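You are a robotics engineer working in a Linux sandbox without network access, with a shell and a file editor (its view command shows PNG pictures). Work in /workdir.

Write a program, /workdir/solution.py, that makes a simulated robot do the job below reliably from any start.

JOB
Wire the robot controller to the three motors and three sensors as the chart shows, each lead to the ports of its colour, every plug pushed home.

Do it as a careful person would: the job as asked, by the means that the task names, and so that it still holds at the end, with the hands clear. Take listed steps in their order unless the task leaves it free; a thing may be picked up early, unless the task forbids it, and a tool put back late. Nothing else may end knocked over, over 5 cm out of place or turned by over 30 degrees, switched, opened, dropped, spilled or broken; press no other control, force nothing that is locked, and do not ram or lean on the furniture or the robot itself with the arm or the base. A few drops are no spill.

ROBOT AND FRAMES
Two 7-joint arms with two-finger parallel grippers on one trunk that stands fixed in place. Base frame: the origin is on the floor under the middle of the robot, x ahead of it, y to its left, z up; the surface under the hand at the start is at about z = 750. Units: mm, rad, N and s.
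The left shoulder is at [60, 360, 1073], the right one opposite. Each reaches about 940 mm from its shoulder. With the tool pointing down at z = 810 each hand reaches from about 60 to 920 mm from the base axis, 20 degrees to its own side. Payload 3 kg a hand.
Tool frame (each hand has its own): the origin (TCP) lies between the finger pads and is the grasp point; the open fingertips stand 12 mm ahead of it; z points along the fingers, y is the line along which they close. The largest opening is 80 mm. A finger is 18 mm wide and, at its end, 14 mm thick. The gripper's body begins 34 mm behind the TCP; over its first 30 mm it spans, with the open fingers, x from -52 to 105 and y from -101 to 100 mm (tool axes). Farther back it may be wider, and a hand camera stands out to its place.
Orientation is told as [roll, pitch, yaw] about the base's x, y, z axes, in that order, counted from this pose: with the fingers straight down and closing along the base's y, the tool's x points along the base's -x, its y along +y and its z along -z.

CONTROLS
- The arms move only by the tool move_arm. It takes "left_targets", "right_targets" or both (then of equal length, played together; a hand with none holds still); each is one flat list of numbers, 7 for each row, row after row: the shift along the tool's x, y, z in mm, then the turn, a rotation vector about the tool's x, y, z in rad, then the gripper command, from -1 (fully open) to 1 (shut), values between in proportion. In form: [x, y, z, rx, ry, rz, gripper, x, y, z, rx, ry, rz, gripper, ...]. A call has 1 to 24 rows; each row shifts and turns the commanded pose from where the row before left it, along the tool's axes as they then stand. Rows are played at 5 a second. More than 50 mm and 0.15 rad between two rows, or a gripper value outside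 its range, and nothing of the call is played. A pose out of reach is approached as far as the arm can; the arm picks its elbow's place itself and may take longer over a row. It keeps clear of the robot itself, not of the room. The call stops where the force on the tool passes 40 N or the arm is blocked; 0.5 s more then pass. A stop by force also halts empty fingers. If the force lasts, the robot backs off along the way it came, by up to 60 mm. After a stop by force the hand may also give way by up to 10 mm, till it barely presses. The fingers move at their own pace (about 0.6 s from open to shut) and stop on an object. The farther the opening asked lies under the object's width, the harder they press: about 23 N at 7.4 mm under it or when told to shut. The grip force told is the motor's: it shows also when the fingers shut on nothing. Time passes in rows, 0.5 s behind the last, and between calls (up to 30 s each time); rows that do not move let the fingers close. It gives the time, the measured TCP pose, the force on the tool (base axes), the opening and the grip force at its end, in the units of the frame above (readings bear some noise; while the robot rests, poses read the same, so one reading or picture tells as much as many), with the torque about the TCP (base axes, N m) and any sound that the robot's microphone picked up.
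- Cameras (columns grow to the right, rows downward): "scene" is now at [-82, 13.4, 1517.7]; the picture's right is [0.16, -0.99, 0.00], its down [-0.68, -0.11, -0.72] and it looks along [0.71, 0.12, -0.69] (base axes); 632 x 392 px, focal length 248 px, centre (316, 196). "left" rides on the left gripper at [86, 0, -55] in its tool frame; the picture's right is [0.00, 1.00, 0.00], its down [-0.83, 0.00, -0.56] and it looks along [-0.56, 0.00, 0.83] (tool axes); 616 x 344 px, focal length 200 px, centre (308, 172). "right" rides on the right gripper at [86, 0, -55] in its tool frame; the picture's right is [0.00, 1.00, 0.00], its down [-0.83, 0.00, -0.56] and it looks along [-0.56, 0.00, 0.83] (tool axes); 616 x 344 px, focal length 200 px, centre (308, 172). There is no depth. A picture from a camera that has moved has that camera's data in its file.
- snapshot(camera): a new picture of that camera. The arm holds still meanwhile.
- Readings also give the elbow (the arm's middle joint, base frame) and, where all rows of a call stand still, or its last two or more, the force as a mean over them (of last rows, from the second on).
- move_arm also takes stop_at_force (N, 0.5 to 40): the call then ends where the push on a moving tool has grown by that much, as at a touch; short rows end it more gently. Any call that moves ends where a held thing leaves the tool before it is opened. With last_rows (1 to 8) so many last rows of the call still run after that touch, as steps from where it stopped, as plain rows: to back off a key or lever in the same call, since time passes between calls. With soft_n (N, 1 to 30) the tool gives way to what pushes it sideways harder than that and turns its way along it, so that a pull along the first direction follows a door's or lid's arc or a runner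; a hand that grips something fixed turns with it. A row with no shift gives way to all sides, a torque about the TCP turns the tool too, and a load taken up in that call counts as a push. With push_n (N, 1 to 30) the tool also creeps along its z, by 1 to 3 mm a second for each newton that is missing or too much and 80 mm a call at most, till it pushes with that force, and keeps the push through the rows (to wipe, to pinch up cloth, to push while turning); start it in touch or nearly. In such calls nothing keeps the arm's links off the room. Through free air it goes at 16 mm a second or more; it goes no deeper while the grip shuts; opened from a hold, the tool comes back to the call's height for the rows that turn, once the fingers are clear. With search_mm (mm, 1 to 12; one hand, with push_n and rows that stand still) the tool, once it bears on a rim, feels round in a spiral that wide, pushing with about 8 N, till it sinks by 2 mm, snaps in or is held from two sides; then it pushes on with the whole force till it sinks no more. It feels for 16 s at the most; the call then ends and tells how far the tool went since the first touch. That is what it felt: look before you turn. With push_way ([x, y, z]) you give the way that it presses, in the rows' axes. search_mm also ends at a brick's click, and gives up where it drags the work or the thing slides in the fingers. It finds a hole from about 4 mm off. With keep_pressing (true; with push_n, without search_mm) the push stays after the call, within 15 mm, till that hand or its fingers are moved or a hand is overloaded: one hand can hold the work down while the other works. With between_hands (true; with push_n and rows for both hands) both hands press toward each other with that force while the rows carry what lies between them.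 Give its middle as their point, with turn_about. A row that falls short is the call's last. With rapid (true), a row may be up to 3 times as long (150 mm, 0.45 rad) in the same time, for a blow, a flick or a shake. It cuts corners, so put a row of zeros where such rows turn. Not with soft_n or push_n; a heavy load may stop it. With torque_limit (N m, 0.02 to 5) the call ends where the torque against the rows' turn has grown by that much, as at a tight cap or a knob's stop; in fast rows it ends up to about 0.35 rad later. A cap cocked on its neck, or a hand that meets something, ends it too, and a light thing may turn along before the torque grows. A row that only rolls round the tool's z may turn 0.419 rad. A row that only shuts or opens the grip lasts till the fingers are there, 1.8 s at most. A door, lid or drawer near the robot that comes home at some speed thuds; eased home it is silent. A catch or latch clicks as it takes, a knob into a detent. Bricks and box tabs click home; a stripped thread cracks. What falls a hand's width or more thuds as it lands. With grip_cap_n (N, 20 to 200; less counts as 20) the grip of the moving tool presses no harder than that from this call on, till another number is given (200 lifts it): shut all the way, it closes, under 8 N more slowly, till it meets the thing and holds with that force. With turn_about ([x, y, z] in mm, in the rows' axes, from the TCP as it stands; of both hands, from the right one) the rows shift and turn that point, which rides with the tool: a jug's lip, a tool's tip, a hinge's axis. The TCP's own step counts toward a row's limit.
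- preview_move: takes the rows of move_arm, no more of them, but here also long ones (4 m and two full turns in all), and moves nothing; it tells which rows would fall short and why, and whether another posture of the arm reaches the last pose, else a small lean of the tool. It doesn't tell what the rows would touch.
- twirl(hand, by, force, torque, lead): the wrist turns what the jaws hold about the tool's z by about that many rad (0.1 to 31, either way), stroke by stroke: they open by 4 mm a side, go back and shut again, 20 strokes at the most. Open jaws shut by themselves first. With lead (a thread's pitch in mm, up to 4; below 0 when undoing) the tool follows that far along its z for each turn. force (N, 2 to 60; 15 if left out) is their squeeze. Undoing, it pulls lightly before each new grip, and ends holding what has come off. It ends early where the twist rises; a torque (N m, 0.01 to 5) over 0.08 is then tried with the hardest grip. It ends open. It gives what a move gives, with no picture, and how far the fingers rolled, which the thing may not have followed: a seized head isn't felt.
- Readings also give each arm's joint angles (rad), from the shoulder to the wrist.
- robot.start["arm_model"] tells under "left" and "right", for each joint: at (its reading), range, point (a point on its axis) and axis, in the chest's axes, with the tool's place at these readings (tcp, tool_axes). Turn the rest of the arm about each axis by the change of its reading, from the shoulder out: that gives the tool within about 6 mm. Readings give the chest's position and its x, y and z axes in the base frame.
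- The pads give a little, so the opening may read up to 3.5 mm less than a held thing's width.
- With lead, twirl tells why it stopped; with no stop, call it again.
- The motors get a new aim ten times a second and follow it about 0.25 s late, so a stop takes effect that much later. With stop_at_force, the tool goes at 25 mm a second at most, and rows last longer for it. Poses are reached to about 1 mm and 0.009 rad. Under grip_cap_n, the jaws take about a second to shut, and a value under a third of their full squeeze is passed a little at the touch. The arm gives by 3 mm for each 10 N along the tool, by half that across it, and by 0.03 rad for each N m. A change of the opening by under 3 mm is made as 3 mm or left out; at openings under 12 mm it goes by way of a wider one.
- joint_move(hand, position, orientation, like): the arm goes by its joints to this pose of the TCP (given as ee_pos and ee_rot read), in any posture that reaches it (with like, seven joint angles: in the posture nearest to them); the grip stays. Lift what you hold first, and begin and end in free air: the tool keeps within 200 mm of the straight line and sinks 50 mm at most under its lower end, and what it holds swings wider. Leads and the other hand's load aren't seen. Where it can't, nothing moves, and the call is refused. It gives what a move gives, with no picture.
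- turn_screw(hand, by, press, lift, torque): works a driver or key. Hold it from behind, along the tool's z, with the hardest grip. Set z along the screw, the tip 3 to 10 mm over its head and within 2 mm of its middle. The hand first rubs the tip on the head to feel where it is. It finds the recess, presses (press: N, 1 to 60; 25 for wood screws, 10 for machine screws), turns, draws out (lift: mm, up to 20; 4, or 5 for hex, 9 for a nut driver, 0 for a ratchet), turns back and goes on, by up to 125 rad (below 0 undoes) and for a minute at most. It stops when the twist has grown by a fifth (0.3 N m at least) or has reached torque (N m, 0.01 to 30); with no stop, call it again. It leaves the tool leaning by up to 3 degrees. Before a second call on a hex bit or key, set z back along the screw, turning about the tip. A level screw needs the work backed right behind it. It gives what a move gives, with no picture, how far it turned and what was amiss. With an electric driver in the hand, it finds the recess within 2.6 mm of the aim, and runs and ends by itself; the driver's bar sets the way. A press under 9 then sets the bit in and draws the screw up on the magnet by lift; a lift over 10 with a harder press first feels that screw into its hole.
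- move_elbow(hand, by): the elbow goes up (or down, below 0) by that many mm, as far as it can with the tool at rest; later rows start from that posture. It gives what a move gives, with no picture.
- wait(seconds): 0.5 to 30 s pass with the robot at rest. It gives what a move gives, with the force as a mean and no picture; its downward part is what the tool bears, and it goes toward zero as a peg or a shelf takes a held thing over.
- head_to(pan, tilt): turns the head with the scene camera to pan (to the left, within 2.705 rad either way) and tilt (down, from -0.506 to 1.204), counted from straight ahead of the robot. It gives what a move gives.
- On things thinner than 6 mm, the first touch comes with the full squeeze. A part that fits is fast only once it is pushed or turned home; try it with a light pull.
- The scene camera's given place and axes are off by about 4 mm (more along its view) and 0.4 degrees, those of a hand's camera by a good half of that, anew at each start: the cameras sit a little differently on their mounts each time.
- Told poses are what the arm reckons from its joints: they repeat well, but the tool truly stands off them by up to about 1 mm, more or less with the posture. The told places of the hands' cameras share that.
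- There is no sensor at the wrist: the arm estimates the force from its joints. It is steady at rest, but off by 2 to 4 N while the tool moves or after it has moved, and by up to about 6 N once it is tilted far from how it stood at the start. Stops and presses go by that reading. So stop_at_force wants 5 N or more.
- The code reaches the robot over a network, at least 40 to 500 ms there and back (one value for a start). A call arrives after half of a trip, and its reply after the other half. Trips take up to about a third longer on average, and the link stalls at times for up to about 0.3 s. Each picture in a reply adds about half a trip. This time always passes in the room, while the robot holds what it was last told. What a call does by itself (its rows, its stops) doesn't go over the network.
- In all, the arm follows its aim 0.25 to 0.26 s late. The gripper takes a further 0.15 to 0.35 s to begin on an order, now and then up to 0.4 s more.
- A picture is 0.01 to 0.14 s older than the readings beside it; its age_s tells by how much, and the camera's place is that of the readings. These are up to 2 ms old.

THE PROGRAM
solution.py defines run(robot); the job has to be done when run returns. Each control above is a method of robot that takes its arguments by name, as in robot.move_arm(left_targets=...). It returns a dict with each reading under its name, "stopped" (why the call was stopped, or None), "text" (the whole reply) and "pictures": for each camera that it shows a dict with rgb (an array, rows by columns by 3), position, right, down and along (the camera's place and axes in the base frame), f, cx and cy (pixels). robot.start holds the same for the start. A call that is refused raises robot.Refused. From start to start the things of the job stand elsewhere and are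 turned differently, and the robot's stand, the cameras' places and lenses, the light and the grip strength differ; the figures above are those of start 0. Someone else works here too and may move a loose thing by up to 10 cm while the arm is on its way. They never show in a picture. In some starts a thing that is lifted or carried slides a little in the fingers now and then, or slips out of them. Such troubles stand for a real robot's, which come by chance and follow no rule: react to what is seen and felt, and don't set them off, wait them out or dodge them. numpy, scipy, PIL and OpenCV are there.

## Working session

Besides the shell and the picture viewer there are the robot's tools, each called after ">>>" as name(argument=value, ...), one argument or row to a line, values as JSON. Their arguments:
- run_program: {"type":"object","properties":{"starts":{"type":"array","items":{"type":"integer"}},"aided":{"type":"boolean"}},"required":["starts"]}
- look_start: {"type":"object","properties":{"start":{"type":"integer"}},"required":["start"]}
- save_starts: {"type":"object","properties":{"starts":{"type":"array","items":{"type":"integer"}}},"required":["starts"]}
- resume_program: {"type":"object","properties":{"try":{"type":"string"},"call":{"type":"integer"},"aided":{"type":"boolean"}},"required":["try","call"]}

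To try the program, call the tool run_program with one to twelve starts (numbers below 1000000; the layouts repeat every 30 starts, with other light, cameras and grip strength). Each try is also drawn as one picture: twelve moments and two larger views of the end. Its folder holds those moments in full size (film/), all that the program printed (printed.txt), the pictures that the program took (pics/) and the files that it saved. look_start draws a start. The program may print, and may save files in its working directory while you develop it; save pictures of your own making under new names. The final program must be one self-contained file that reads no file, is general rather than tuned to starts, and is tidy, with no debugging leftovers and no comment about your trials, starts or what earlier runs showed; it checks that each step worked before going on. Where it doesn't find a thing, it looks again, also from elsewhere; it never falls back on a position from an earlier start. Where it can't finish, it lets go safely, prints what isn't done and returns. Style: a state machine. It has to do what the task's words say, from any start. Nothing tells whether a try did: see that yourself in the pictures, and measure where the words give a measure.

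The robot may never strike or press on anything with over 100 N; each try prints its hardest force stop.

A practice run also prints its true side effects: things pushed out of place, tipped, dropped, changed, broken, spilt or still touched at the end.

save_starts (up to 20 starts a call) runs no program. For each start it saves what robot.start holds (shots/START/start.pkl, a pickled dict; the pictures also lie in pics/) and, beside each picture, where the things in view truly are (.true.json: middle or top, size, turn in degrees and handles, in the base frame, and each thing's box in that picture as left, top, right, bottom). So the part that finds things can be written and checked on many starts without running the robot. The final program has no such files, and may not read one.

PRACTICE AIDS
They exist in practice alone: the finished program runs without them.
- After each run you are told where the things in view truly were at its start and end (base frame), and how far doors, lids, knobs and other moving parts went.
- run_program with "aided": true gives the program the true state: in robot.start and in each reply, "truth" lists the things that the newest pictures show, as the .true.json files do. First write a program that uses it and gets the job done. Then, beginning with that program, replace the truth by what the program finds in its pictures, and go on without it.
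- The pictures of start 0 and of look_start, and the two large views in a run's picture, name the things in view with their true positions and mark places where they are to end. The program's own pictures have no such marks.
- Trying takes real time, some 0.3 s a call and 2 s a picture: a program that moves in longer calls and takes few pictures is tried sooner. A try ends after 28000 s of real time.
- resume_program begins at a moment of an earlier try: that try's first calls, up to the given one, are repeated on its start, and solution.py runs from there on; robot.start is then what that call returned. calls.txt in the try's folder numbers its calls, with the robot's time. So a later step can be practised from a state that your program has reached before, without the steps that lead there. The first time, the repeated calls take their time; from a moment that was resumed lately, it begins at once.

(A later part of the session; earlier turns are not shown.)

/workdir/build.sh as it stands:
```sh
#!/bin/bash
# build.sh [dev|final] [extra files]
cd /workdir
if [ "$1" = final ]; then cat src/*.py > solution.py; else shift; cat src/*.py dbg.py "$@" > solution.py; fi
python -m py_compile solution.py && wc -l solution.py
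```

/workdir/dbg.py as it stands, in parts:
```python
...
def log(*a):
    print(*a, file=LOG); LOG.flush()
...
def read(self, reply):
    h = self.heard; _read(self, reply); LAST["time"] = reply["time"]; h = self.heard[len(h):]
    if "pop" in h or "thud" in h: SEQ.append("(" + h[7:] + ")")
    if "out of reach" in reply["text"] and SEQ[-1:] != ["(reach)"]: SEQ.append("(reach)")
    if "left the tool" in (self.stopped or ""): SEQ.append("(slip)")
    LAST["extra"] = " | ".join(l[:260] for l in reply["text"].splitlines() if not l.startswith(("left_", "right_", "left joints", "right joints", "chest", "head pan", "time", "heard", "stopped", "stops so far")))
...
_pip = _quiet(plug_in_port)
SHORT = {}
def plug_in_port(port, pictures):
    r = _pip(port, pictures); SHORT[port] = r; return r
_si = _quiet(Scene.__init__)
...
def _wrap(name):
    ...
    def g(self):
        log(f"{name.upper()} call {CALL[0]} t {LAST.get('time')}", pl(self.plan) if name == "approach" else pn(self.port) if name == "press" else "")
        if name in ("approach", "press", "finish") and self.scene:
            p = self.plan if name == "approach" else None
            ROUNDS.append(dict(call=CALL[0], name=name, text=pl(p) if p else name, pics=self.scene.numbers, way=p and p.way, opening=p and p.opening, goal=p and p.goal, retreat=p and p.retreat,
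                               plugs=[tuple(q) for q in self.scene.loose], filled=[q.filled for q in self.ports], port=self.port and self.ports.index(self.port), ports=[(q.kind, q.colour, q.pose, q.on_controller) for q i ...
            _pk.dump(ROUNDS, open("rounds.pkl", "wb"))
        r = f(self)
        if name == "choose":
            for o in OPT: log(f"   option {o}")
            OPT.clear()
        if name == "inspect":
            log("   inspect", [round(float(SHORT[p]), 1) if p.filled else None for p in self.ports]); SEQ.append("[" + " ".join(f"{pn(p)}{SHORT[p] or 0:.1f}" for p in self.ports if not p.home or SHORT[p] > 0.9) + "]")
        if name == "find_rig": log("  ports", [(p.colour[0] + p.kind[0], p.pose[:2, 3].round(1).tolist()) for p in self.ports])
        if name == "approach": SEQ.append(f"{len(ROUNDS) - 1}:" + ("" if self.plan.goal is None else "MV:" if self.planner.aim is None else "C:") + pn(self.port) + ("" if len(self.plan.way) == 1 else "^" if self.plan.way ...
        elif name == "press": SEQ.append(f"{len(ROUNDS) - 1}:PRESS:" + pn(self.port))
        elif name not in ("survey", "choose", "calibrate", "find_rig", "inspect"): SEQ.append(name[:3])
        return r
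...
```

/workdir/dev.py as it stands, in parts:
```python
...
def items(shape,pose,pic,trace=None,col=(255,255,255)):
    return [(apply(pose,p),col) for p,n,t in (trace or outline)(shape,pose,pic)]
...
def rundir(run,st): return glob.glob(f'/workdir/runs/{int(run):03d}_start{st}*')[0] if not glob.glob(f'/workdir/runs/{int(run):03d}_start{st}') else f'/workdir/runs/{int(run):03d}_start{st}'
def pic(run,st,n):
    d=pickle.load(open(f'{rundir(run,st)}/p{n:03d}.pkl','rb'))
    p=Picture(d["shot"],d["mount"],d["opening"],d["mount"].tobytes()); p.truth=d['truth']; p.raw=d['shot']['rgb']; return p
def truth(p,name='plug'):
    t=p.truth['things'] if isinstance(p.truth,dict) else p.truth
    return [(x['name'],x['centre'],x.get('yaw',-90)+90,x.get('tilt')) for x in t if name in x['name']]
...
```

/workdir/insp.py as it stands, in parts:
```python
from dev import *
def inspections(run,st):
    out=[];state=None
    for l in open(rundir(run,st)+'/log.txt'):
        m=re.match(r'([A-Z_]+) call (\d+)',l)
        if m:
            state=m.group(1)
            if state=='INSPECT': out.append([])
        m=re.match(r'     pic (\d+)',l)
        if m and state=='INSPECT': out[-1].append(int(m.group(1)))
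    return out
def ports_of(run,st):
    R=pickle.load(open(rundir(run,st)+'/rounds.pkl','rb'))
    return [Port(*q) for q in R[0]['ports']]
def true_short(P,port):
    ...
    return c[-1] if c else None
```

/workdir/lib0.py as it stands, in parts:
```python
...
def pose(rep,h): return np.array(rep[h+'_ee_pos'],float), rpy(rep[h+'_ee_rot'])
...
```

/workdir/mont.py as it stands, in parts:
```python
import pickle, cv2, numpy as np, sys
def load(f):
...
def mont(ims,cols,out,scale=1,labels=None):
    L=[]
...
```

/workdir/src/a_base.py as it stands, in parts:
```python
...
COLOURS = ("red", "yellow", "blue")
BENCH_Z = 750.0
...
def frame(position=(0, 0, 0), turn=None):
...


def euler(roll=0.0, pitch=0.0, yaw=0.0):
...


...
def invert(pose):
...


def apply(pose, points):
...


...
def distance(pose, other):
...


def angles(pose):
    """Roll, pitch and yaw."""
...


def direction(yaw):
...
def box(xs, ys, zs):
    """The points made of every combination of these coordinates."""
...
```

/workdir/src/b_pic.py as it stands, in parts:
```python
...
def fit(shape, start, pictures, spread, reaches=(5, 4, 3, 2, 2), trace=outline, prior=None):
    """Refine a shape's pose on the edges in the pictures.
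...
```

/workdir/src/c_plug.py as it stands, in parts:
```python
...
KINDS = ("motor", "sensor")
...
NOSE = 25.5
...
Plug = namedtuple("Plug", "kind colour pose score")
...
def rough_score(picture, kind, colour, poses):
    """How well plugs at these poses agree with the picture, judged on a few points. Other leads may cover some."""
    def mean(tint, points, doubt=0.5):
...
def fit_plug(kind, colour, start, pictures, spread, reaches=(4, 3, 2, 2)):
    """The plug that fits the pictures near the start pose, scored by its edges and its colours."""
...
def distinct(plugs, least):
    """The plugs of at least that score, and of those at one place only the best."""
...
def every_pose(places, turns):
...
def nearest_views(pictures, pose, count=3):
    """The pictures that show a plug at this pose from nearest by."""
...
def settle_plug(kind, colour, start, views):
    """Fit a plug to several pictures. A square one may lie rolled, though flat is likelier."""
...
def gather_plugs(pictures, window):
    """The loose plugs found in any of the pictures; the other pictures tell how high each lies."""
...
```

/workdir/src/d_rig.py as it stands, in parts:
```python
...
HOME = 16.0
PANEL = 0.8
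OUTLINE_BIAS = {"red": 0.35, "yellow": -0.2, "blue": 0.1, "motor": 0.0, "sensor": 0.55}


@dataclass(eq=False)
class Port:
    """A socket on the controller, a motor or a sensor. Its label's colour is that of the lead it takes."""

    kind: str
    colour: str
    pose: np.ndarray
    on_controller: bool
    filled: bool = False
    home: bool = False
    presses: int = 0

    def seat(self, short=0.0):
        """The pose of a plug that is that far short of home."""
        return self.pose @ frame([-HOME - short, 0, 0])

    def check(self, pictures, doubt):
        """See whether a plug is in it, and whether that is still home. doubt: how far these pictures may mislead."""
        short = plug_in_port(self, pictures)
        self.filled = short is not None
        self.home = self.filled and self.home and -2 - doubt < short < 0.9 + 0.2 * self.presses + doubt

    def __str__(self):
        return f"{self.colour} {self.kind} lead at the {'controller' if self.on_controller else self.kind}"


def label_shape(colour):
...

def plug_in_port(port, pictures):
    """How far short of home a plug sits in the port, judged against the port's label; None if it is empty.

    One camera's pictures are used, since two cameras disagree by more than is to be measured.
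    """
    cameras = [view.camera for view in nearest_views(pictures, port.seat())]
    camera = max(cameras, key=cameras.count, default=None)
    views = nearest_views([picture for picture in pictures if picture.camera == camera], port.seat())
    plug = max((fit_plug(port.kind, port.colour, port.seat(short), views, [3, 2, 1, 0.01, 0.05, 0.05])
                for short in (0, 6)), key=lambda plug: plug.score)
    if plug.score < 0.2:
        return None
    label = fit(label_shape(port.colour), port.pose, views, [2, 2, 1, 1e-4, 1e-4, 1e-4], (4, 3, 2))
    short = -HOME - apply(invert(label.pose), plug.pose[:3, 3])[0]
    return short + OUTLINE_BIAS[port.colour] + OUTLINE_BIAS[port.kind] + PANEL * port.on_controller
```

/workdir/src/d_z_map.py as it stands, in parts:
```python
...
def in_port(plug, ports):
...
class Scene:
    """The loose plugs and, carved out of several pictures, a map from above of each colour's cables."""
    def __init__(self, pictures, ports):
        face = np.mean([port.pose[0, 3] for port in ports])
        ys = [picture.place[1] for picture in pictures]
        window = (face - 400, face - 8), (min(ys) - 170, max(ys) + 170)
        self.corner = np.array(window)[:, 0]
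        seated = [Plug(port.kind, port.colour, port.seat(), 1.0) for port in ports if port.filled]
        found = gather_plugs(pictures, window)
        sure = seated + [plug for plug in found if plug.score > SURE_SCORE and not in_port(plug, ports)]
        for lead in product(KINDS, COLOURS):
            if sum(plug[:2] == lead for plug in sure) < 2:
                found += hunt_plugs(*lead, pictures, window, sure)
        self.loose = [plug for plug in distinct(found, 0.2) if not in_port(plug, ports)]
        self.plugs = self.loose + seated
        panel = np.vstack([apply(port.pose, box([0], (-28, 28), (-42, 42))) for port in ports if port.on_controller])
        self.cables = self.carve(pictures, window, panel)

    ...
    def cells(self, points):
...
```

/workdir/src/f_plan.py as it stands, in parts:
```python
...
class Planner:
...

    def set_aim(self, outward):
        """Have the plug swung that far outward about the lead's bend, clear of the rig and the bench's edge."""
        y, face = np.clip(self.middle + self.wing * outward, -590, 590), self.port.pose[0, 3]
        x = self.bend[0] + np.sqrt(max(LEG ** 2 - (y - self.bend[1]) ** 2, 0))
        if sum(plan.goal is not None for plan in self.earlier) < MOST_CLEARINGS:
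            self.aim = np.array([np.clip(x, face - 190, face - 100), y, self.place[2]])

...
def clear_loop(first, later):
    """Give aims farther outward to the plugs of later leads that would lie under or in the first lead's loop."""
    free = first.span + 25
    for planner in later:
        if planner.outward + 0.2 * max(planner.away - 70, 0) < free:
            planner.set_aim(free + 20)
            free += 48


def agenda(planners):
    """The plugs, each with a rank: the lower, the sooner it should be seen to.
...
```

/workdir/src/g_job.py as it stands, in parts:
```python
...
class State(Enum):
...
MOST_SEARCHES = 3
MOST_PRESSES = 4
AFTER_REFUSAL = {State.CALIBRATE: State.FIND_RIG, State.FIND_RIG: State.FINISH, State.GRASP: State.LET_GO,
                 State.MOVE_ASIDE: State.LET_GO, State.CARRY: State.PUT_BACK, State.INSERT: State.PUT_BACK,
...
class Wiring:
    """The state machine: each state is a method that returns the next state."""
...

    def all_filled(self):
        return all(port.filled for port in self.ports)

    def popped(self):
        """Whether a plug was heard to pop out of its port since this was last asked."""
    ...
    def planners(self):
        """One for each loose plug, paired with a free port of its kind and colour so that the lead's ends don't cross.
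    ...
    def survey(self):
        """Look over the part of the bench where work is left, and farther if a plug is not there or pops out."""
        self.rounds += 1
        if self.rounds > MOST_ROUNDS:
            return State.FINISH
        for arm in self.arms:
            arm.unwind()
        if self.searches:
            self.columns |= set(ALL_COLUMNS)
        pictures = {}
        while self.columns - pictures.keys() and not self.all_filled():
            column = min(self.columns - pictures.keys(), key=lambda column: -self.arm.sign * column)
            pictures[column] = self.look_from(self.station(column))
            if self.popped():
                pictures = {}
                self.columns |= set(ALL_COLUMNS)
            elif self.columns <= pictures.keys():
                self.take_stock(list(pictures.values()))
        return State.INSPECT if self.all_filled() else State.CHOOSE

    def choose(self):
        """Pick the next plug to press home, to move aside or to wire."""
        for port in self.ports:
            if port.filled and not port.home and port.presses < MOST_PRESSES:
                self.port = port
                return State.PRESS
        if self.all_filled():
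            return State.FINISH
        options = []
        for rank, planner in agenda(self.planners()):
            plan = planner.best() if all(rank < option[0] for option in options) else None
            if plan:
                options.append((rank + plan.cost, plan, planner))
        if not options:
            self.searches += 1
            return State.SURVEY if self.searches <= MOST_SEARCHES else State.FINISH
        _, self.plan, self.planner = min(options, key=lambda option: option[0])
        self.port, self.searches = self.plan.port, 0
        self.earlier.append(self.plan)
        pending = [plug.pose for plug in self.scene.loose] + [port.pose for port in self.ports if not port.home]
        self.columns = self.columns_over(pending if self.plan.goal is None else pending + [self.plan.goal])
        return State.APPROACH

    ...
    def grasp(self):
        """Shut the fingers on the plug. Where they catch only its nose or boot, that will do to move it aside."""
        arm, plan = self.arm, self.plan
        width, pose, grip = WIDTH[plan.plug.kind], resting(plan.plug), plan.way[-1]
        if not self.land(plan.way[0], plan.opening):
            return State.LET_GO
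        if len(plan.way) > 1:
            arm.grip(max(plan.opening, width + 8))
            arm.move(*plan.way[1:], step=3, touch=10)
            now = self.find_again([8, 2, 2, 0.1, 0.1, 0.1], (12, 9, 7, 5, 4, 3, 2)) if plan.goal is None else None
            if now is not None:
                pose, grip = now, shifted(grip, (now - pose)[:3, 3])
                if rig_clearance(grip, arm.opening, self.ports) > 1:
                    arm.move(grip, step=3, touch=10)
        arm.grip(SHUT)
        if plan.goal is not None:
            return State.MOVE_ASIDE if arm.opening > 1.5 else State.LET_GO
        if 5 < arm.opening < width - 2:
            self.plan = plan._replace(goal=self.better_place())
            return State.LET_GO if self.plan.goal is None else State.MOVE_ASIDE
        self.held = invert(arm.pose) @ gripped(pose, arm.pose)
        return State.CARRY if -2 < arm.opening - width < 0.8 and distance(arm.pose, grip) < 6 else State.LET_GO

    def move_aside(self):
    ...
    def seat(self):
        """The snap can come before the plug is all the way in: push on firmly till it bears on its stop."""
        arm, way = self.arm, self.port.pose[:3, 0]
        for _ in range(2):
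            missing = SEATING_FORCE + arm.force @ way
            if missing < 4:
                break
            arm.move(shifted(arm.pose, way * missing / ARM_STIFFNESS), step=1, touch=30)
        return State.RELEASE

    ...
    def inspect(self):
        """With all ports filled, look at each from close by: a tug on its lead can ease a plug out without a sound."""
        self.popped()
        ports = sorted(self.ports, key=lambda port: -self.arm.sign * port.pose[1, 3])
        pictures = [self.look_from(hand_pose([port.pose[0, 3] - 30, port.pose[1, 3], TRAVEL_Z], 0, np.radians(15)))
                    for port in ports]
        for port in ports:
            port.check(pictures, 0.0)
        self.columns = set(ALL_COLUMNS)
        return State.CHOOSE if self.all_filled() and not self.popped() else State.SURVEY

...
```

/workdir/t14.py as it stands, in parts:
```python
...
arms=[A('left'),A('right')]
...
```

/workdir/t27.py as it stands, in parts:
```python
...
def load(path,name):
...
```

View /workdir/v/a.png

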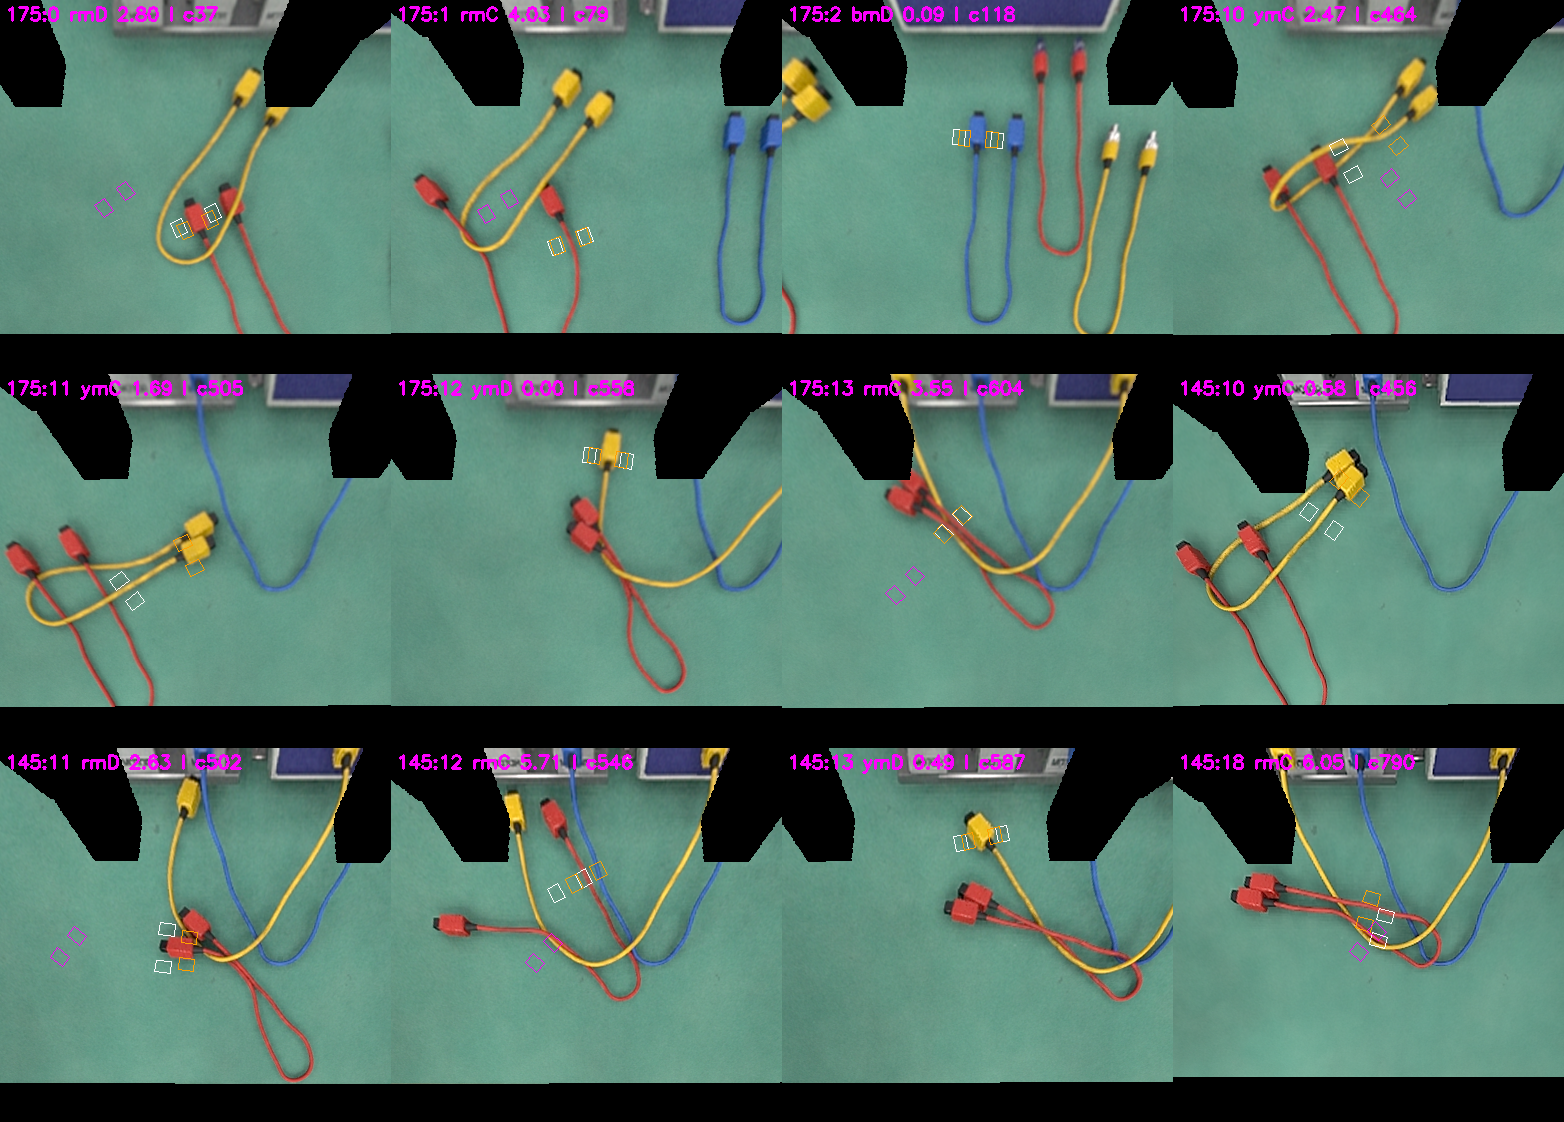

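```bash
cd /workdir && nproc && cat > t34.py <<'EOF'
# for every recorded move (goal given): is the track covered by a lead, and does the path cross the same lead low?
import sys,os
from dev import *
from t14 import arms
from multiprocessing import Pool
def rounds(run,st): return pickle.load(open(rundir(run,st)+'/rounds.pkl','rb'))
def job(a):
    run,st,k=a; r=rounds(run,st)[k]
    ports=[Port(*p,filled=f,home=f) for p,f in zip(r['ports'],r['filled'])]
    fn=f'/tmp/scenes/{run}_{st}_{k}.pkl'
    if os.path.exists(fn): return
    P=[pic(run,st,n) for n in r['pics']]; S=Scene(P,ports)
    pickle.dump(dict(corner=S.corner,loose=[tuple(p) for p in S.loose],plugs=[tuple(p) for p in S.plugs],cables={c:v.astype(np.float16) for c,v in S.cables.items()}),open(fn,'wb'))
if __name__=='__main__':
    os.makedirs('/tmp/scenes',exist_ok=True); cv2.setNumThreads(1)
    J=[]
    for d in sorted(glob.glob('runs/029_*')+glob.glob('runs/03[1-4]_*')):
        m=re.match(r'runs/(\d+)_start(\d+)$',d)
        if m and os.path.exists(d+'/rounds.pkl'):
            J+=[(int(m.group(1)),m.group(2),k) for k,r in enumerate(rounds(*m.groups())) if r['goal'] is not None]
    print(len(J),flush=True)
    with Pool(int(sys.argv[1])) as p: p.map(job,J,1)
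EOF
ls runs | grep -E "^0(29|3[1-4])_" | tr '\n' ' '; (time OMP_NUM_THREADS=1 timeout 570 python t34.py $(nproc)) 2>&1 | tail -5; ls /tmp/scenes | wc -l
```

```text
2
029_start121 029_start123 029_start124 029_start127 029_start129 029_start131 029_start132 029_start135 029_start136 029_start138 029_start145 029_start146 031_start111 031_start132 031_start150 031_start151 031_start153 031_start154 031_start155 031_start157 031_start159 031_start98 032_start111 033_start111 033_start160 033_start161 033_start162 033_start163 033_start164 033_start165 033_start166 033_start167 033_start168 034_start107 034_start110 034_start114 034_start160 034_start165 034_start169 034_start170 034_start174 034_start175 034_start95 326

real	9m30.019s
user	0m0.485s
sys	0m0.089s
122
```

```bash
cd /workdir && pkill -f t34.py; cp -r src old/src_034 && (OMP_NUM_THREADS=1 nohup python t34.py 2 > /tmp/t34.out 2>&1 &) ; sleep 20; cat > t35.py <<'EOF'
# what is found at a port with a popped plug
import sys,time
from dev import *
def rounds(run,st): return pickle.load(open(rundir(run,st)+'/rounds.pkl','rb'))
def ps(p):
    e=np.degrees(angles(p)); return f"({p[0,3]:.1f},{p[1,3]:.1f},{p[2,3]:.1f}|r{e[0]:.0f} p{e[1]:.0f} y{e[2]:.0f})"
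for run,st,i,ns in [(34,175,1,range(291,305)),(34,175,1,range(306,320)),(34,175,1,range(511,525)),(34,175,1,range(526,540)),(34,175,1,range(607,620)),(34,175,1,range(1124,1136))]:
    ports=[Port(*p) for p in rounds(run,st)[0]['ports']]; port=ports[i]
    P=[pic(run,st,n) for n in ns]
    cams=[v.camera for v in nearest_views(P,port.seat())]; cam=max(cams,key=cams.count)
    views=nearest_views([p for p in P if p.camera==cam],port.seat())
    print(ns,'truth',[t[1:] for p in views for t in truth(p) if 'yellow' in t[0] and abs(t[1][1]-port.pose[1,3])<40][:1])
    for short in (0,6):
        g=fit_plug(port.kind,port.colour,port.seat(short),views,[3,2,1,0.01,0.05,0.05]); print('   straight',short,ps(g.pose),round(g.score,2))
    t=time.time()
    turns=[euler(0,p,y) for p in (0,-0.25,-0.5) for y in np.linspace(-0.75,0.75,7)]
    poses=np.array([port.pose@frame([d,0,0],T)@frame([-NOSE,0,0]) for T in turns for d in (0,3,6,9.5)])
    sc=np.mean([rough_score(v,port.kind,port.colour,poses) for v in views],axis=0)
    g=settle_plug(port.kind,port.colour,poses[sc.argmax()],views); print('   hinged',round(sc.max(),2),ps(poses[sc.argmax()]),ps(g.pose),round(g.score,2),round(time.time()-t,2))
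EOF
python t35.py
```

```text
range(291, 305) truth [([671.0, 173.0, 790.0], -6.0, 102)]
   straight 0 (669.5,173.4,791.1|r0 p-6 y-2) 0.49
   straight 6 (669.3,173.4,791.1|r0 p-6 y-3) 0.47
   hinged 3.48 (673.2,176.1,788.8|r0 p-14 y-14) (669.8,173.6,790.0|r2 p-12 y-7) 0.6 0.28
range(306, 320) truth [([671.0, 174.0, 791.0], -8.0, 100)]
   straight 0 (669.5,174.5,791.6|r0 p-4 y-4) 0.49
   straight 6 (669.3,174.5,791.6|r0 p-4 y-4) 0.48
   hinged 3.97 (673.2,176.1,788.8|r0 p-14 y-14) (669.5,174.5,790.7|r-1 p-10 y-9) 0.53 0.33
range(511, 525) truth [([676.0, 180.0, 793.0], -34.0, 96)]
   straight 0 (671.5,175.5,794.9|r0 p1 y1) 0.2
   straight 6 (670.9,175.4,795.3|r0 p2 y1) 0.21
   hinged 3.85 (674.8,182.3,795.1|r0 p-0 y-29) (675.0,181.1,792.4|r-0 p-4 y-33) 0.56 0.42
range(526, 540) truth [([674.0, 182.0, 791.0], -30.0, 100)]
   straight 0 (671.0,174.8,794.4|r-0 p2 y-0) 0.16
   straight 6 (668.8,176.3,795.6|r0 p2 y1) 0.19
   hinged 4.36 (675.5,181.9,788.8|r0 p-14 y-29) (673.1,181.9,791.0|r-0 p-9 y-30) 0.58 0.35
range(607, 620) truth [([674.0, 182.0, 791.0], -30.0, 100)]
   straight 0 (673.5,176.3,794.5|r-0 p4 y-1) 0.35
   straight 6 (673.0,176.0,794.8|r0 p4 y-1) 0.37
   hinged 4.1 (678.5,181.9,788.8|r0 p-14 y-29) (674.4,181.6,791.6|r4 p-9 y-29) 0.68 0.14
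range(1124, 1136) truth [([674.0, 182.0, 791.0], -30.0, 100)]
   straight 0 (676.5,171.2,795.5|r-0 p-1 y2) 0.02
   straight 6 (670.1,170.1,794.8|r0 p3 y2) 0.09
   hinged 5.08 (675.5,181.9,788.8|r0 p-14 y-29) (673.1,182.0,790.4|r3 p-9 y-30) 0.65 0.14
```

```bash
cd /workdir && grep -H "inspect \[" runs/0[23]*_start*/log.txt | grep None | cut -d: -f1 | uniq -c; grep -h "inspect \[" runs/0[23]*_start*/log.txt | wc -l; ls /tmp/scenes | wc -l; cat t25.py; cat fin.py
```

```text
     22 runs/034_start175/log.txt
160
140
import sys,os
from insp import *
for d in sorted(glob.glob(f'runs/{int(sys.argv[1]):03d}_start*')):
    st=d.split('start')[1]; ports=ports_of(sys.argv[1],st)
    reads=[eval(l[11:]) for l in open(d+'/log.txt') if l.startswith('   inspect')]
    for nums,rd in zip(inspections(sys.argv[1],st),reads):
        T=[type('P',(),dict(truth=pickle.load(open(f'{d}/p{n:03d}.pkl','rb'))['truth'])) for n in nums]
        tr=[true_short(T,p) for p in ports]; home=round((ports[0].pose[0,3]-16-30)/50)*50+30
        print(st,' '.join(f"{r if r is not None else 99:4.1f}/{'?' if t is None else int(home-t['centre'][0])}" for r,t in zip(rd,tr)))
import sys, glob, json, os
from dev import *
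from PIL import Image
def shot(f):
    d=json.load(open(f[:-4]+'.json')); d['rgb']=np.array(Image.open(f).convert('RGB')); return d
def load_run(d):
    fs=sorted(glob.glob(d+'/pics/*.png'),key=lambda f:int(os.path.basename(f).split('_')[0]))
    mounts={h:find_mount(Picture(shot(f'{d}/pics/000_{h}.png'),MOUNT,80.0)).pose for h in ('left','right')}
    fs=[f for f in fs if not os.path.basename(f).startswith('000')]
    P=lambda f:Picture(shot(f),mounts['left' if 'left' in f else 'right'],80.0,'left' in f)
    ports=None
    for n in (4,5,6,10,11,12):
        ports=ports or find_ports([P(f) for f in fs[:n]])
    return fs,P,ports
if __name__=='__main__':
    run=sys.argv[1]; rows=[]
    for d in sorted(glob.glob(f'runs/{int(run):03d}_start*')):
        fs,P,ports=load_run(d); pics=[P(f) for f in fs[-12:]]
        sh=[plug_in_port(p,pics) for p in ports]
        print(d[-3:],' '.join(f"{p.colour[0]}{p.kind[0]}{'DC'[p.on_controller]} {'none' if s is None else format(s,'4.1f')}" for p,s in zip(ports,sh)),flush=True)
        tiles=[]
        for p in ports:
            k=int(np.argmin([abs(q.place[1]-p.pose[1,3]-45*np.sign(ports[5].pose[1,3]-17-p.pose[1,3])*0) for q in pics]))
            raw=shot(fs[-12:][k])['rgb']; c=pics[k].project(p.seat(-6)[:3,3]).astype(int)
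            t=raw[max(c[1]-36,0):c[1]+44,c[0]-24:c[0]+24][::-1,::-1]
            tiles.append(cv2.resize(np.ascontiguousarray(t),(120,200),interpolation=cv2.INTER_CUBIC))
        r=np.hstack(tiles); cv2.putText(r,d[-3:],(3,195),0,0.7,(255,0,255),2); rows.append(r)
    cv2.imwrite('v/a.png',np.vstack(rows)[:,:,::-1])
```

```bash
cd /workdir && python - <<'EOF'
import re
def sub(f,a,b):
    s=open(f).read(); assert s.count(a)==1,(f,a,s.count(a)); open(f,'w').write(s.replace(a,b))
R='src/d_rig.py'
sub(R,'''PANEL = 0.8
''','''PANEL = 0.8
POPPED_OUT = 5.5
MOST_PRESSES = 4
''')
sub(R,'''    presses: int = 0

''','''    presses: int = 0
    stray: Plug = None

''')
sub(R,'''        """See whether a plug is in it, and whether that is still home. doubt: how far these pictures may mislead."""
        short = plug_in_port(self, pictures)
        self.filled = short is not None
        self.home = self.filled and self.home and -2 - doubt < short < 0.9 + 0.2 * self.presses + doubt
''','''        """See whether a plug is in it, and whether that is still home. doubt: how far these pictures may mislead.

        A plug that pressing won't bring home is a stray: it counts as loose, and is taken and put in anew.
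        """
        plug, short = plug_in_port(self, pictures)
        self.home = self.home and -2 - doubt < short < 0.9 + 0.2 * self.presses + doubt
        self.filled = self.home or short < POPPED_OUT and self.presses < MOST_PRESSES
        self.stray = None if self.filled else plug
''')
s=open(R).read(); i=s.index('def plug_in_port')
open(R,'w').write(s[:i]+'''def hanging_plug(port, views):
    """The plug that hangs askew with its nose in the port's mouth, or None."""
    turns = [euler(0, pitch, yaw) for pitch in (0, -0.25, -0.5) for yaw in np.linspace(-0.75, 0.75, 7)]
    poses = port.pose @ every_pose(box((0, 3, 6), [0], [0]), turns) @ frame([-NOSE, 0, 0])
    scores = sum(rough_score(view, port.kind, port.colour, poses) for view in views)
    if np.max(scores) <= 3 * len(views):
        return None
    plug = settle_plug(port.kind, port.colour, poses[scores.argmax()], views)
    nose = apply(invert(port.pose) @ plug.pose, [NOSE, 0, 0])
    return plug if plug.score > 0.45 and np.linalg.norm(nose) < 9 and nose[0] < 4 else None


def plug_in_port(port, pictures):
    """The plug in the port, or None, and how far short of home it sits, judged against the port's label.

    One camera's pictures are used, since two cameras disagree by more than is to be measured.
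    """
    cameras = [view.camera for view in nearest_views(pictures, port.seat())]
    camera = max(cameras, key=cameras.count, default=None)
    views = nearest_views([picture for picture in pictures if picture.camera == camera], port.seat())
    plug = max((fit_plug(port.kind, port.colour, port.seat(short), views, [3, 2, 1, 0.01, 0.05, 0.05])
                for short in (0, 6)), key=lambda plug: plug.score)
    hanging = hanging_plug(port, views) if plug.score < 0.6 else None
    if hanging and hanging.score > plug.score:
        return hanging, np.inf
    if plug.score < 0.2:
        return None, np.inf
    label = fit(label_shape(port.colour), port.pose, views, [2, 2, 1, 1e-4, 1e-4, 1e-4], (4, 3, 2))
    short = -HOME - apply(invert(label.pose), plug.pose[:3, 3])[0]
    return plug, short + OUTLINE_BIAS[port.colour] + OUTLINE_BIAS[port.kind] + PANEL * port.on_controller
''')
M='src/d_z_map.py'
sub(M,'''        found = gather_plugs(pictures, window)
        sure = seated + [plug''','''        strays = [port.stray for port in ports if port.stray and not port.filled]
        found = gather_plugs(pictures, window)
        sure = seated + strays + [plug''')
sub(M,'''        self.loose = [plug for plug in distinct(found, 0.2) if not in_port(plug, ports)]
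''','''        self.loose = distinct(strays + [plug for plug in distinct(found, 0.2) if not in_port(plug, ports)], 0.2)
''')
J='src/g_job.py'
sub(J,'MOST_PRESSES = 4\n','')
sub(J,'''    def all_filled(self):
        return all(port.filled for port in self.ports)
''','''    def all_home(self):
        return all(port.home for port in self.ports)
''')
sub(J,'and not self.all_filled():','and not self.all_home():')
sub(J,'return State.INSPECT if self.all_filled() else State.CHOOSE','return State.INSPECT if self.all_home() else State.CHOOSE')
sub(J,'''            if port.filled and not port.home and port.presses < MOST_PRESSES:
                self.port = port
                return State.PRESS
        if self.all_filled():
            return State.FINISH
''','''            if port.filled and not port.home:
                self.port = port
                return State.PRESS
''')
sub(J,'''        return State.CARRY if -2 < arm.opening - width < 0.8 and distance(arm.pose, grip) < 6 else State.LET_GO
''','''        if not -2 < arm.opening - width < 0.8 or distance(arm.pose, grip) > 6:
            return State.LET_GO
        return State.INSERT if distance(pose, self.port.seat()) < 25 else State.CARRY
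''')
sub(J,'''        arm, way = self.arm, self.port.pose[:3, 0]
        for _ in range(2):
            missing''','''        arm, way = self.arm, self.port.pose[:3, 0]
        self.port.presses = 0
        for _ in range(2):
            missing''')
sub(J,'"""With all ports filled, look at each from close by:','"""With all plugs home, look at each from close by:')
sub(J,'return State.CHOOSE if self.all_filled() and not self.popped() else State.SURVEY','return State.FINISH if self.all_home() and not self.popped() else State.SURVEY')
sub('dbg.py','r = _pip(port, pictures); SHORT[port] = r; return r','r = _pip(port, pictures); SHORT[port] = None if r[0] is None else min(r[1], 99); return r')
sub('dbg.py','if p.filled else None for p in self.ports])','if SHORT[p] is not None else None for p in self.ports])')
sub('dbg.py','if not p.home or SHORT[p] > 0.9','if not p.home or (SHORT[p] or 0) > 0.9')
sub('fin.py',"sh=[plug_in_port(p,pics) for p in ports]","sh=[plug_in_port(p,pics)[1] for p in ports]")
EOF
./build.sh dev; awk 'length>120' src/*.py; ls /tmp/scenes | wc -l
```

```text
1705 solution.py
146
```

```bash
sleep 560; ls /tmp/scenes | wc -l
```

```text
248
```

```bash
sleep 240; ls /tmp/scenes | wc -l; pgrep -f t34.py | wc -l
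```

```text
298
3
```

```bash
cd /workdir && sleep 150; cat > t36.py <<'EOF'
import sys,os
from dev import *
from t14 import arms
def rounds(run,st): return pickle.load(open(rundir(run,st)+'/rounds.pkl','rb'))
def load(run,st,k):
    d=pickle.load(open(f'/tmp/scenes/{run}_{st}_{k}.pkl','rb')); S=Scene.__new__(Scene)
    S.corner=d['corner']; S.loose=[Plug(*p) for p in d['loose']]; S.plugs=S.loose+[Plug(*p) for p in d['plugs'][len(S.loose):]]
    S.cables={c:v.astype(np.float32) for c,v in d['cables'].items()}
    r=rounds(run,st)[k]; W=Wiring.__new__(Wiring); W.arms=arms; W.arm=arms[0]; W.earlier=[]; W.searches=0
    W.ports=[Port(*p,filled=f,home=f) for p,f in zip(r['ports'],r['filled'])]; W.scene=S
    return W,r
ALL=sorted((int(a),b,int(c)) for a,b,c in (os.path.basename(f)[:-4].split('_') for f in glob.glob('/tmp/scenes/*.pkl')))
if __name__=='__main__':
  for run,st,k in ALL:
    W,r=load(run,st,k); port=W.ports[r['port']]
    p=next((p for p in W.planners() if p.port is port),None)
    if p is None: continue
    S=W.scene; out=[]
    sel=(p.backs>-25)&(p.backs<150)
    strip=p.track[sel][:,None]+np.linspace(-4,4,3)[:,None]*direction(p.yaws[sel]+np.pi/2)[:,None]
    a,b=r['way'][-1][:3,3],r['goal'][:3,3]
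    G=r['goal']@invert(r['way'][-1]); a=p.place; b=apply(G,a)
    line=a+np.linspace(0,1,100)[:,None]*(b-a)
    for c in COLOURS:
        if c==p.plug.colour: continue
        h=cv2.remap(S.cables[c],S.cells(strip)[...,::-1].astype(np.float32),None,cv2.INTER_NEAREST).max(axis=1)
        l=cv2.remap(S.cables[c],S.cells(line[None])[...,::-1].astype(np.float32),None,cv2.INTER_NEAREST)[0]
        if (h>0).sum()>=1:
            far=np.linalg.norm(line-a,axis=1)
            out.append(f"{c[0]} over back {p.backs[sel][h>0].min():.0f}..{p.backs[sel][h>0].max():.0f} h {np.median(h[h>0]):.0f}/{h.max():.0f}"+(f" PATH at {far[l>0].min():.0f}..{far[l>0].max():.0f} h {np.median(l[l>0]):.0f}" if (l>0).any() else ''))
    seq=open(rundir(run,st)+'/log.txt').read().splitlines()[-1]; m=re.search(rf'(?:^| ){k}:(\S+)',seq)
    if out: print(run,st,f'L{int(st)%30}',k,m and m.group(1),f'n={len(rounds(run,st))} z{p.plug.pose[2,3]-750:.0f}',' | '.join(out))
EOF
pgrep -f t34.py | wc -l; python t36.py
```

```text
0
29 123 L3 2 C:ysD> n=22 z9 r over back 117..132 h 3/4
29 123 L3 3 C:ysC> n=22 z8 r over back 78..147 h 7/10
29 123 L3 9 C:rmC> n=22 z8 y over back 15..27 h 16/16 PATH at 19..26 h 10
29 127 L7 9 C:ymC~> n=21 z8 b over back 60..132 h 6/8
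29 132 L12 0 C:ymD~> n=20 z7 b over back 63..120 h 4/4
29 132 L12 1 C:ymC> n=20 z8 b over back 117..123 h 4/4
29 136 L16 7 C:bsC~> n=23 z8 y over back 63..90 h 3/4
29 136 L16 13 C:ymC> n=23 z8 r over back 138..147 h 7/10
29 145 L25 0 C:rmD~> n=25 z7 y over back 27..45 h 10/12 PATH at 38..43 h 4
29 145 L25 1 C:rmC> n=25 z8 y over back -24..-18 h 16/18 PATH at 15..89 h 8
29 145 L25 11 C:rmD~> n=25 z9 y over back 24..63 h 8/15
29 145 L25 12 C:rmC^> n=25 z8 b over back 84..120 h 22/26
29 145 L25 18 MV:rmC^ n=25 z9 y over back 78..93 h 8/12
29 145 L25 19 MV:rmC~> n=25 z9 y over back 72..93 h 8/14
31 111 L21 1 C:bsC~> n=20 z8 y over back 24..60 h 8/12 PATH at 18..21 h 7
31 132 L12 0 C:ymD~> n=20 z8 b over back 66..120 h 4/4
31 132 L12 1 C:ymC> n=20 z8 b over back 117..126 h 4/6
31 150 L0 0 C:bsD> n=20 z6 y over back 117..123 h 3/4
31 150 L0 1 C:bsC> n=20 z8 y over back 57..147 h 7/8
31 150 L0 2 C:ysD> n=20 z8 b over back 144..144 h 8/8
31 153 L3 2 C:ysD> n=20 z8 r over back 117..129 h 4/6
31 153 L3 3 C:ysC> n=20 z8 r over back 78..147 h 6/8
31 153 L3 9 C:rmC> n=20 z8 y over back 18..24 h 16/16 PATH at 21..28 h 8
31 153 L3 10 C:rmC> n=20 z8 y over back 15..27 h 14/16 PATH at 15..21 h 14
31 153 L3 11 C:rmC~> n=20 z8 y over back 15..18 h 16/16
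31 155 L5 7 C:ysC~> n=19 z6 r over back 33..39 h 6/6 PATH at 28..31 h 2
31 157 L7 9 C:ymC~> n=21 z8 b over back 60..135 h 4/8
31 98 L8 0 C:ymD> n=19 z8 r over back 117..129 h 7/8
33 111 L21 1 C:bsC~> n=18 z8 y over back 24..60 h 10/14 PATH at 17..22 h 8
33 160 L10 8 C:rmC~> n=27 z8 y over back 24..111 h 4/12
33 162 L12 0 C:ymD~> n=19 z7 b over back 63..120 h 3/7
33 163 L13 3 C:ymC> n=22 z7 b over back 135..147 h 7/12
33 163 L13 6 C:bsD~> n=22 z9 y over back 66..111 h 4/6
33 163 L13 7 C:bsC> n=22 z8 y over back 24..60 h 7/10 PATH at 44..51 h 4
33 163 L13 8 C:bsC> n=22 z7 y over back -24..24 h 14/16 PATH at 10..16 h 14
33 164 L14 6 C:ymD> n=21 z8 r over back 132..147 h 6/8
33 165 L15 25 MV:bsC~> n=31 z8 r over back -24..-18 h 36/37
33 166 L16 7 C:bsC~> n=24 z7 y over back 63..90 h 2/4
33 166 L16 14 C:ymC> n=24 z8 r over back 138..147 h 8/10
33 167 L17 4 MV:rsD~> n=23 z7 b over back 36..72 h 8/12 PATH at 13..22 h 4
34 107 L17 4 MV:rsD~> n=26 z8 b over back 18..72 h 8/10 PATH at 15..23 h 6
34 107 L17 6 MV:rsD~> n=26 z8 b over back 21..66 h 8/12 PATH at 9..15 h 7
34 114 L24 3 C:ysC> n=21 z8 r over back 120..147 h 4/6
34 160 L10 7 C:rmC~> n=23 z8 y over back 21..111 h 6/12
34 169 L19 8 C:ysD> n=21 z7 r over back 114..147 h 4/6
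34 169 L19 9 C:ysC> n=21 z8 r over back 66..147 h 4/8
34 174 L24 3 C:ysC> n=21 z8 r over back 123..147 h 4/8
34 175 L25 0 C:rmD~> n=37 z8 y over back 24..45 h 12/12 PATH at 37..43 h 4
34 175 L25 1 C:rmC> n=37 z8 y over back -24..-15 h 17/18 PATH at 14..88 h 8
34 175 L25 13 MV:rmC> n=37 z10 y over back 18..147 h 8/13
34 175 L25 14 MV:rmC~ n=37 z8 y over back 18..147 h 7/16
34 175 L25 17 MV:rmC~> n=37 z10 y over back 18..84 h 6/20
34 175 L25 18 MV:rmC~ n=37 z9 y over back 18..84 h 10/18
34 175 L25 22 C:rmD> n=37 z10 y over back 93..147 h 7/20
34 175 L25 27 MV:rmC~> n=37 z18 y over back -3..120 h 12/24 PATH at 0..0 h 2
34 175 L25 28 MV:rmC~> n=37 z8 y over back 21..78 h 6/11
34 95 L5 7 C:ysC~> n=19 z8 r over back 27..39 h 4/8 PATH at 27..29 h 3
```

```bash
cd /workdir && python rv.py 31:111:0,1,2 31:155:6,7,8 33:163:6,7,8,9 31:153:9,10,11,12 33:167:4,5 -c 4 -z 0.85 -h 230 -d 400
```

```text
(no output)
```

View /workdir/v/a.png

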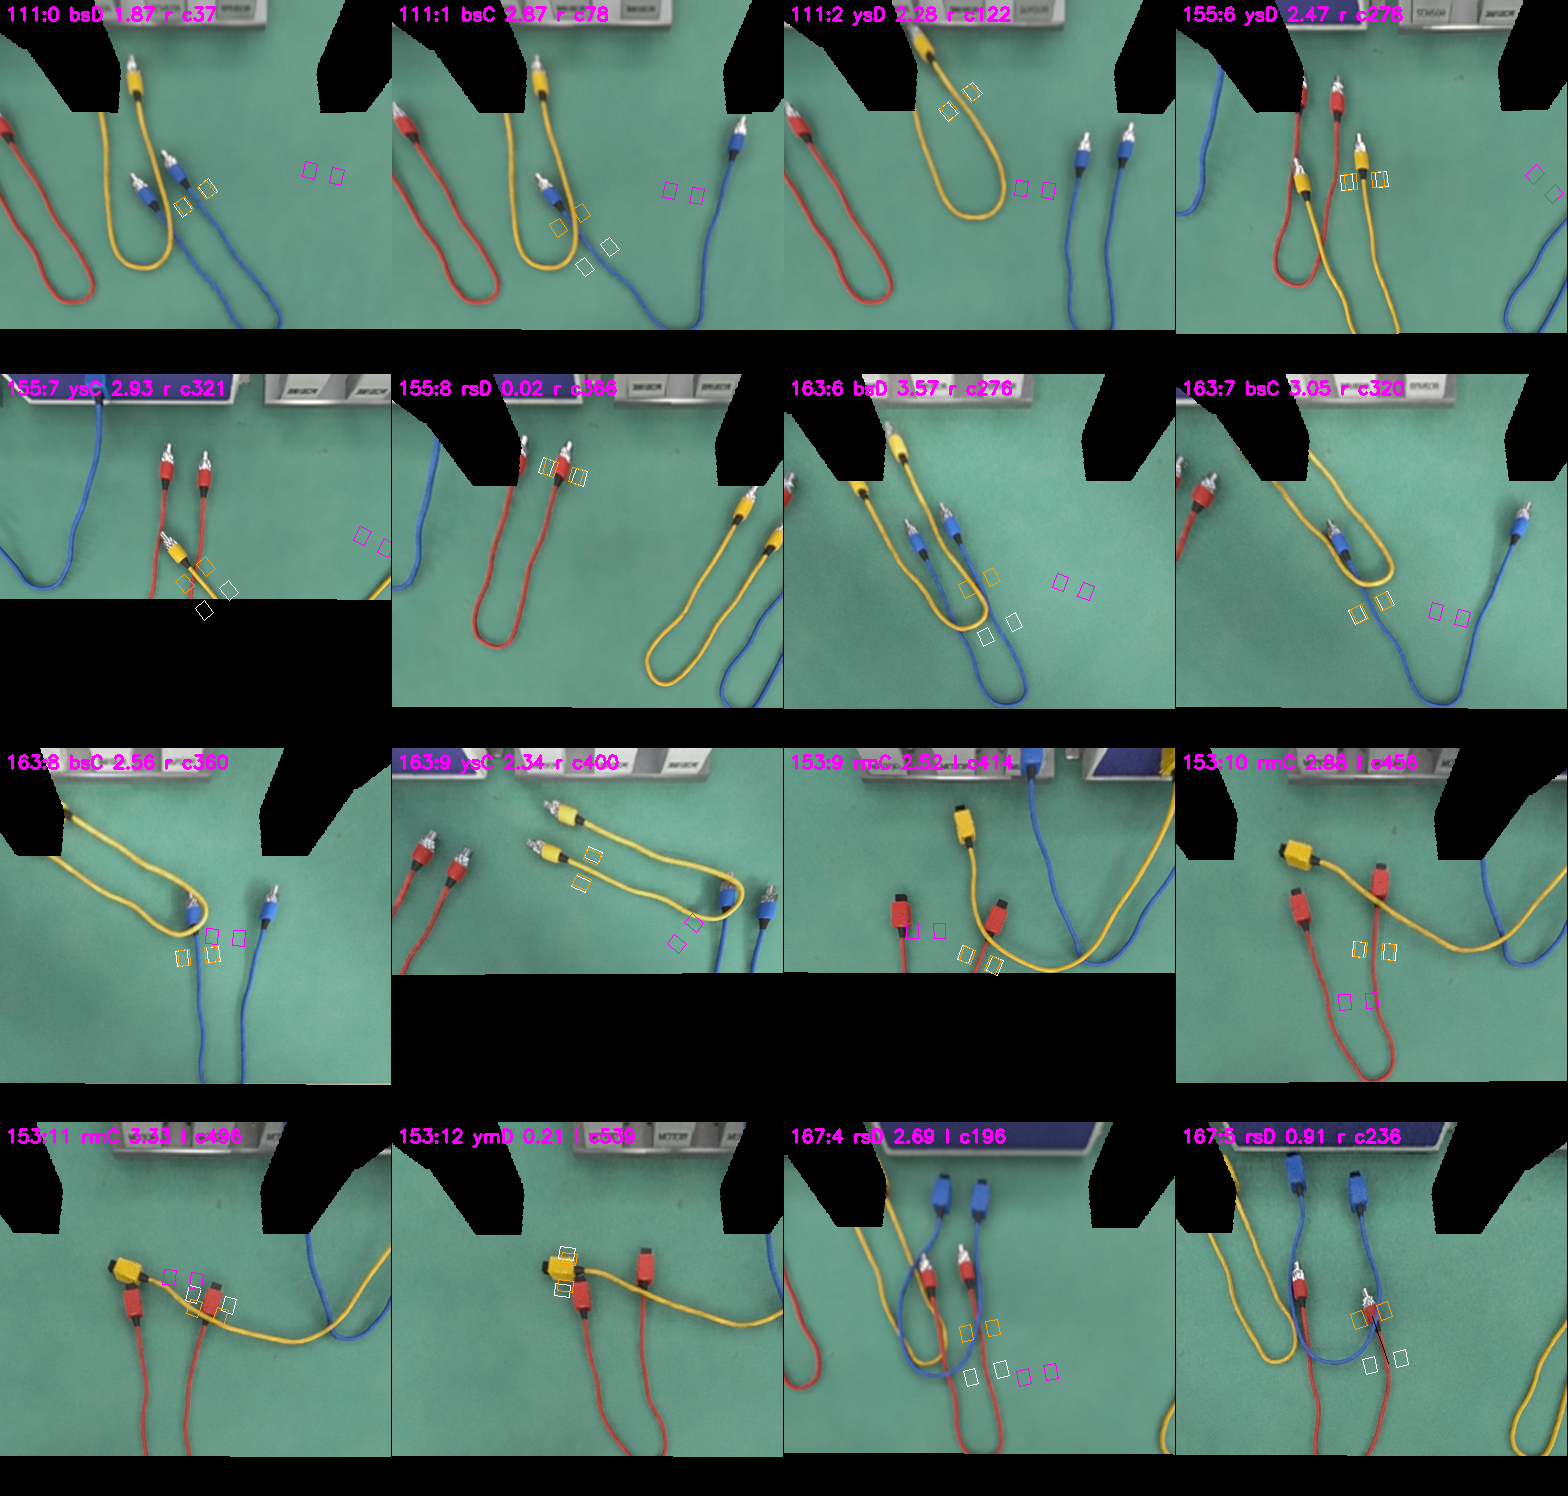

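```bash
cd /workdir && python - <<'EOF'
def sub(f,a,b):
    s=open(f).read(); assert s.count(a)==1,(f,a,s.count(a)); open(f,'w').write(s.replace(a,b))
P='src/f_plan.py'
sub(P,'''    def set_aim(self, outward):''','''    def lies_under(self, other):
        """Whether the other plug's lead lies on this plug or on the cable just behind it."""
        points = self.track[(self.backs > -NOSE) & (self.backs < 70)]
        return other.plug.colour != self.plug.colour and (
            self.scene.read(self.scene.cables[other.plug.colour], points).max() > points[0, 2] - BENCH_Z - 1)

    def set_aim(self, outward):''')
sub(P,'''    """Give aims farther outward to the plugs of later leads that would lie under or in the first lead's loop."""
    free = first.span + 25
    for planner in later:
        if planner.outward + 0.2 * max(planner.away - 70, 0) < free:
''','''    """Give aims farther outward to the plugs of later leads that would lie under or in the first lead's loop.

    A lead that is under the first one waits till that is wired at one end: moved now, it could weave through it.
    """
    free = first.span + 25
    waiting = {planner.plug[:2] for planner in later if planner.lies_under(first) and not first.mate.filled}
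    for planner in later:
        if planner.plug[:2] not in waiting and planner.outward + 0.2 * max(planner.away - 70, 0) < free:
''')
EOF
cat > t37.py <<'EOF'
from t36 import *
import t36
cl=clear_loop
for run,st,k in ALL:
    W,r=load(run,st,k); pl=W.planners()
    leads=[[p for p in sorted(pl,key=lambda p:not p.port.on_controller) if p.plug[:2]==lead] for lead in product(KINDS,COLOURS)]
    leads=sorted(filter(None,leads),key=lambda ends:(not ends[0].mate.filled,min(e.outward for e in ends)))
    first=leads[0][0]
    if first.mate.filled: continue
    nm=lambda p:f"{p.colour[0]}{p.kind[0]}{'DC'[p.on_controller]}"
    o=[]
    for ends in leads[1:]:
        for e in ends:
            if e.wing==first.wing and e.plug.colour!=first.plug.colour:
                pts=e.track[(e.backs>-NOSE)&(e.backs<70)]; h=W.scene.read(W.scene.cables[first.plug.colour],pts).max()
                if h>2: o.append(f"{nm(e.port)} h{h:.1f} own{pts[0,2]-750:.1f} {'UNDER' if e.lies_under(first) else ''}")
    if o: print(run,st,f'L{int(st)%30}',k,'did',r['text'].split()[0],'first',nm(first.port),o)
EOF
python t37.py
```

```text
29 132 L12 0 did ymD first bmC ['ymC h2.1 own7.5 ', 'ymD h2.0 own7.5 ']
29 145 L25 4 did bsD first rsC ['ysD h6.4 own7.5 ']
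31 132 L12 0 did ymD first bmC ['ymC h2.5 own7.5 ']
33 162 L12 0 did ymD first bmC ['ymC h2.4 own7.5 ']
34 169 L19 8 did ysD first rsC ['ysC h2.5 own7.5 ']
34 175 L25 10 did ymC first ymC ['rmC h47.9 own12.7 UNDER', 'rmD h46.6 own7.5 UNDER']
```

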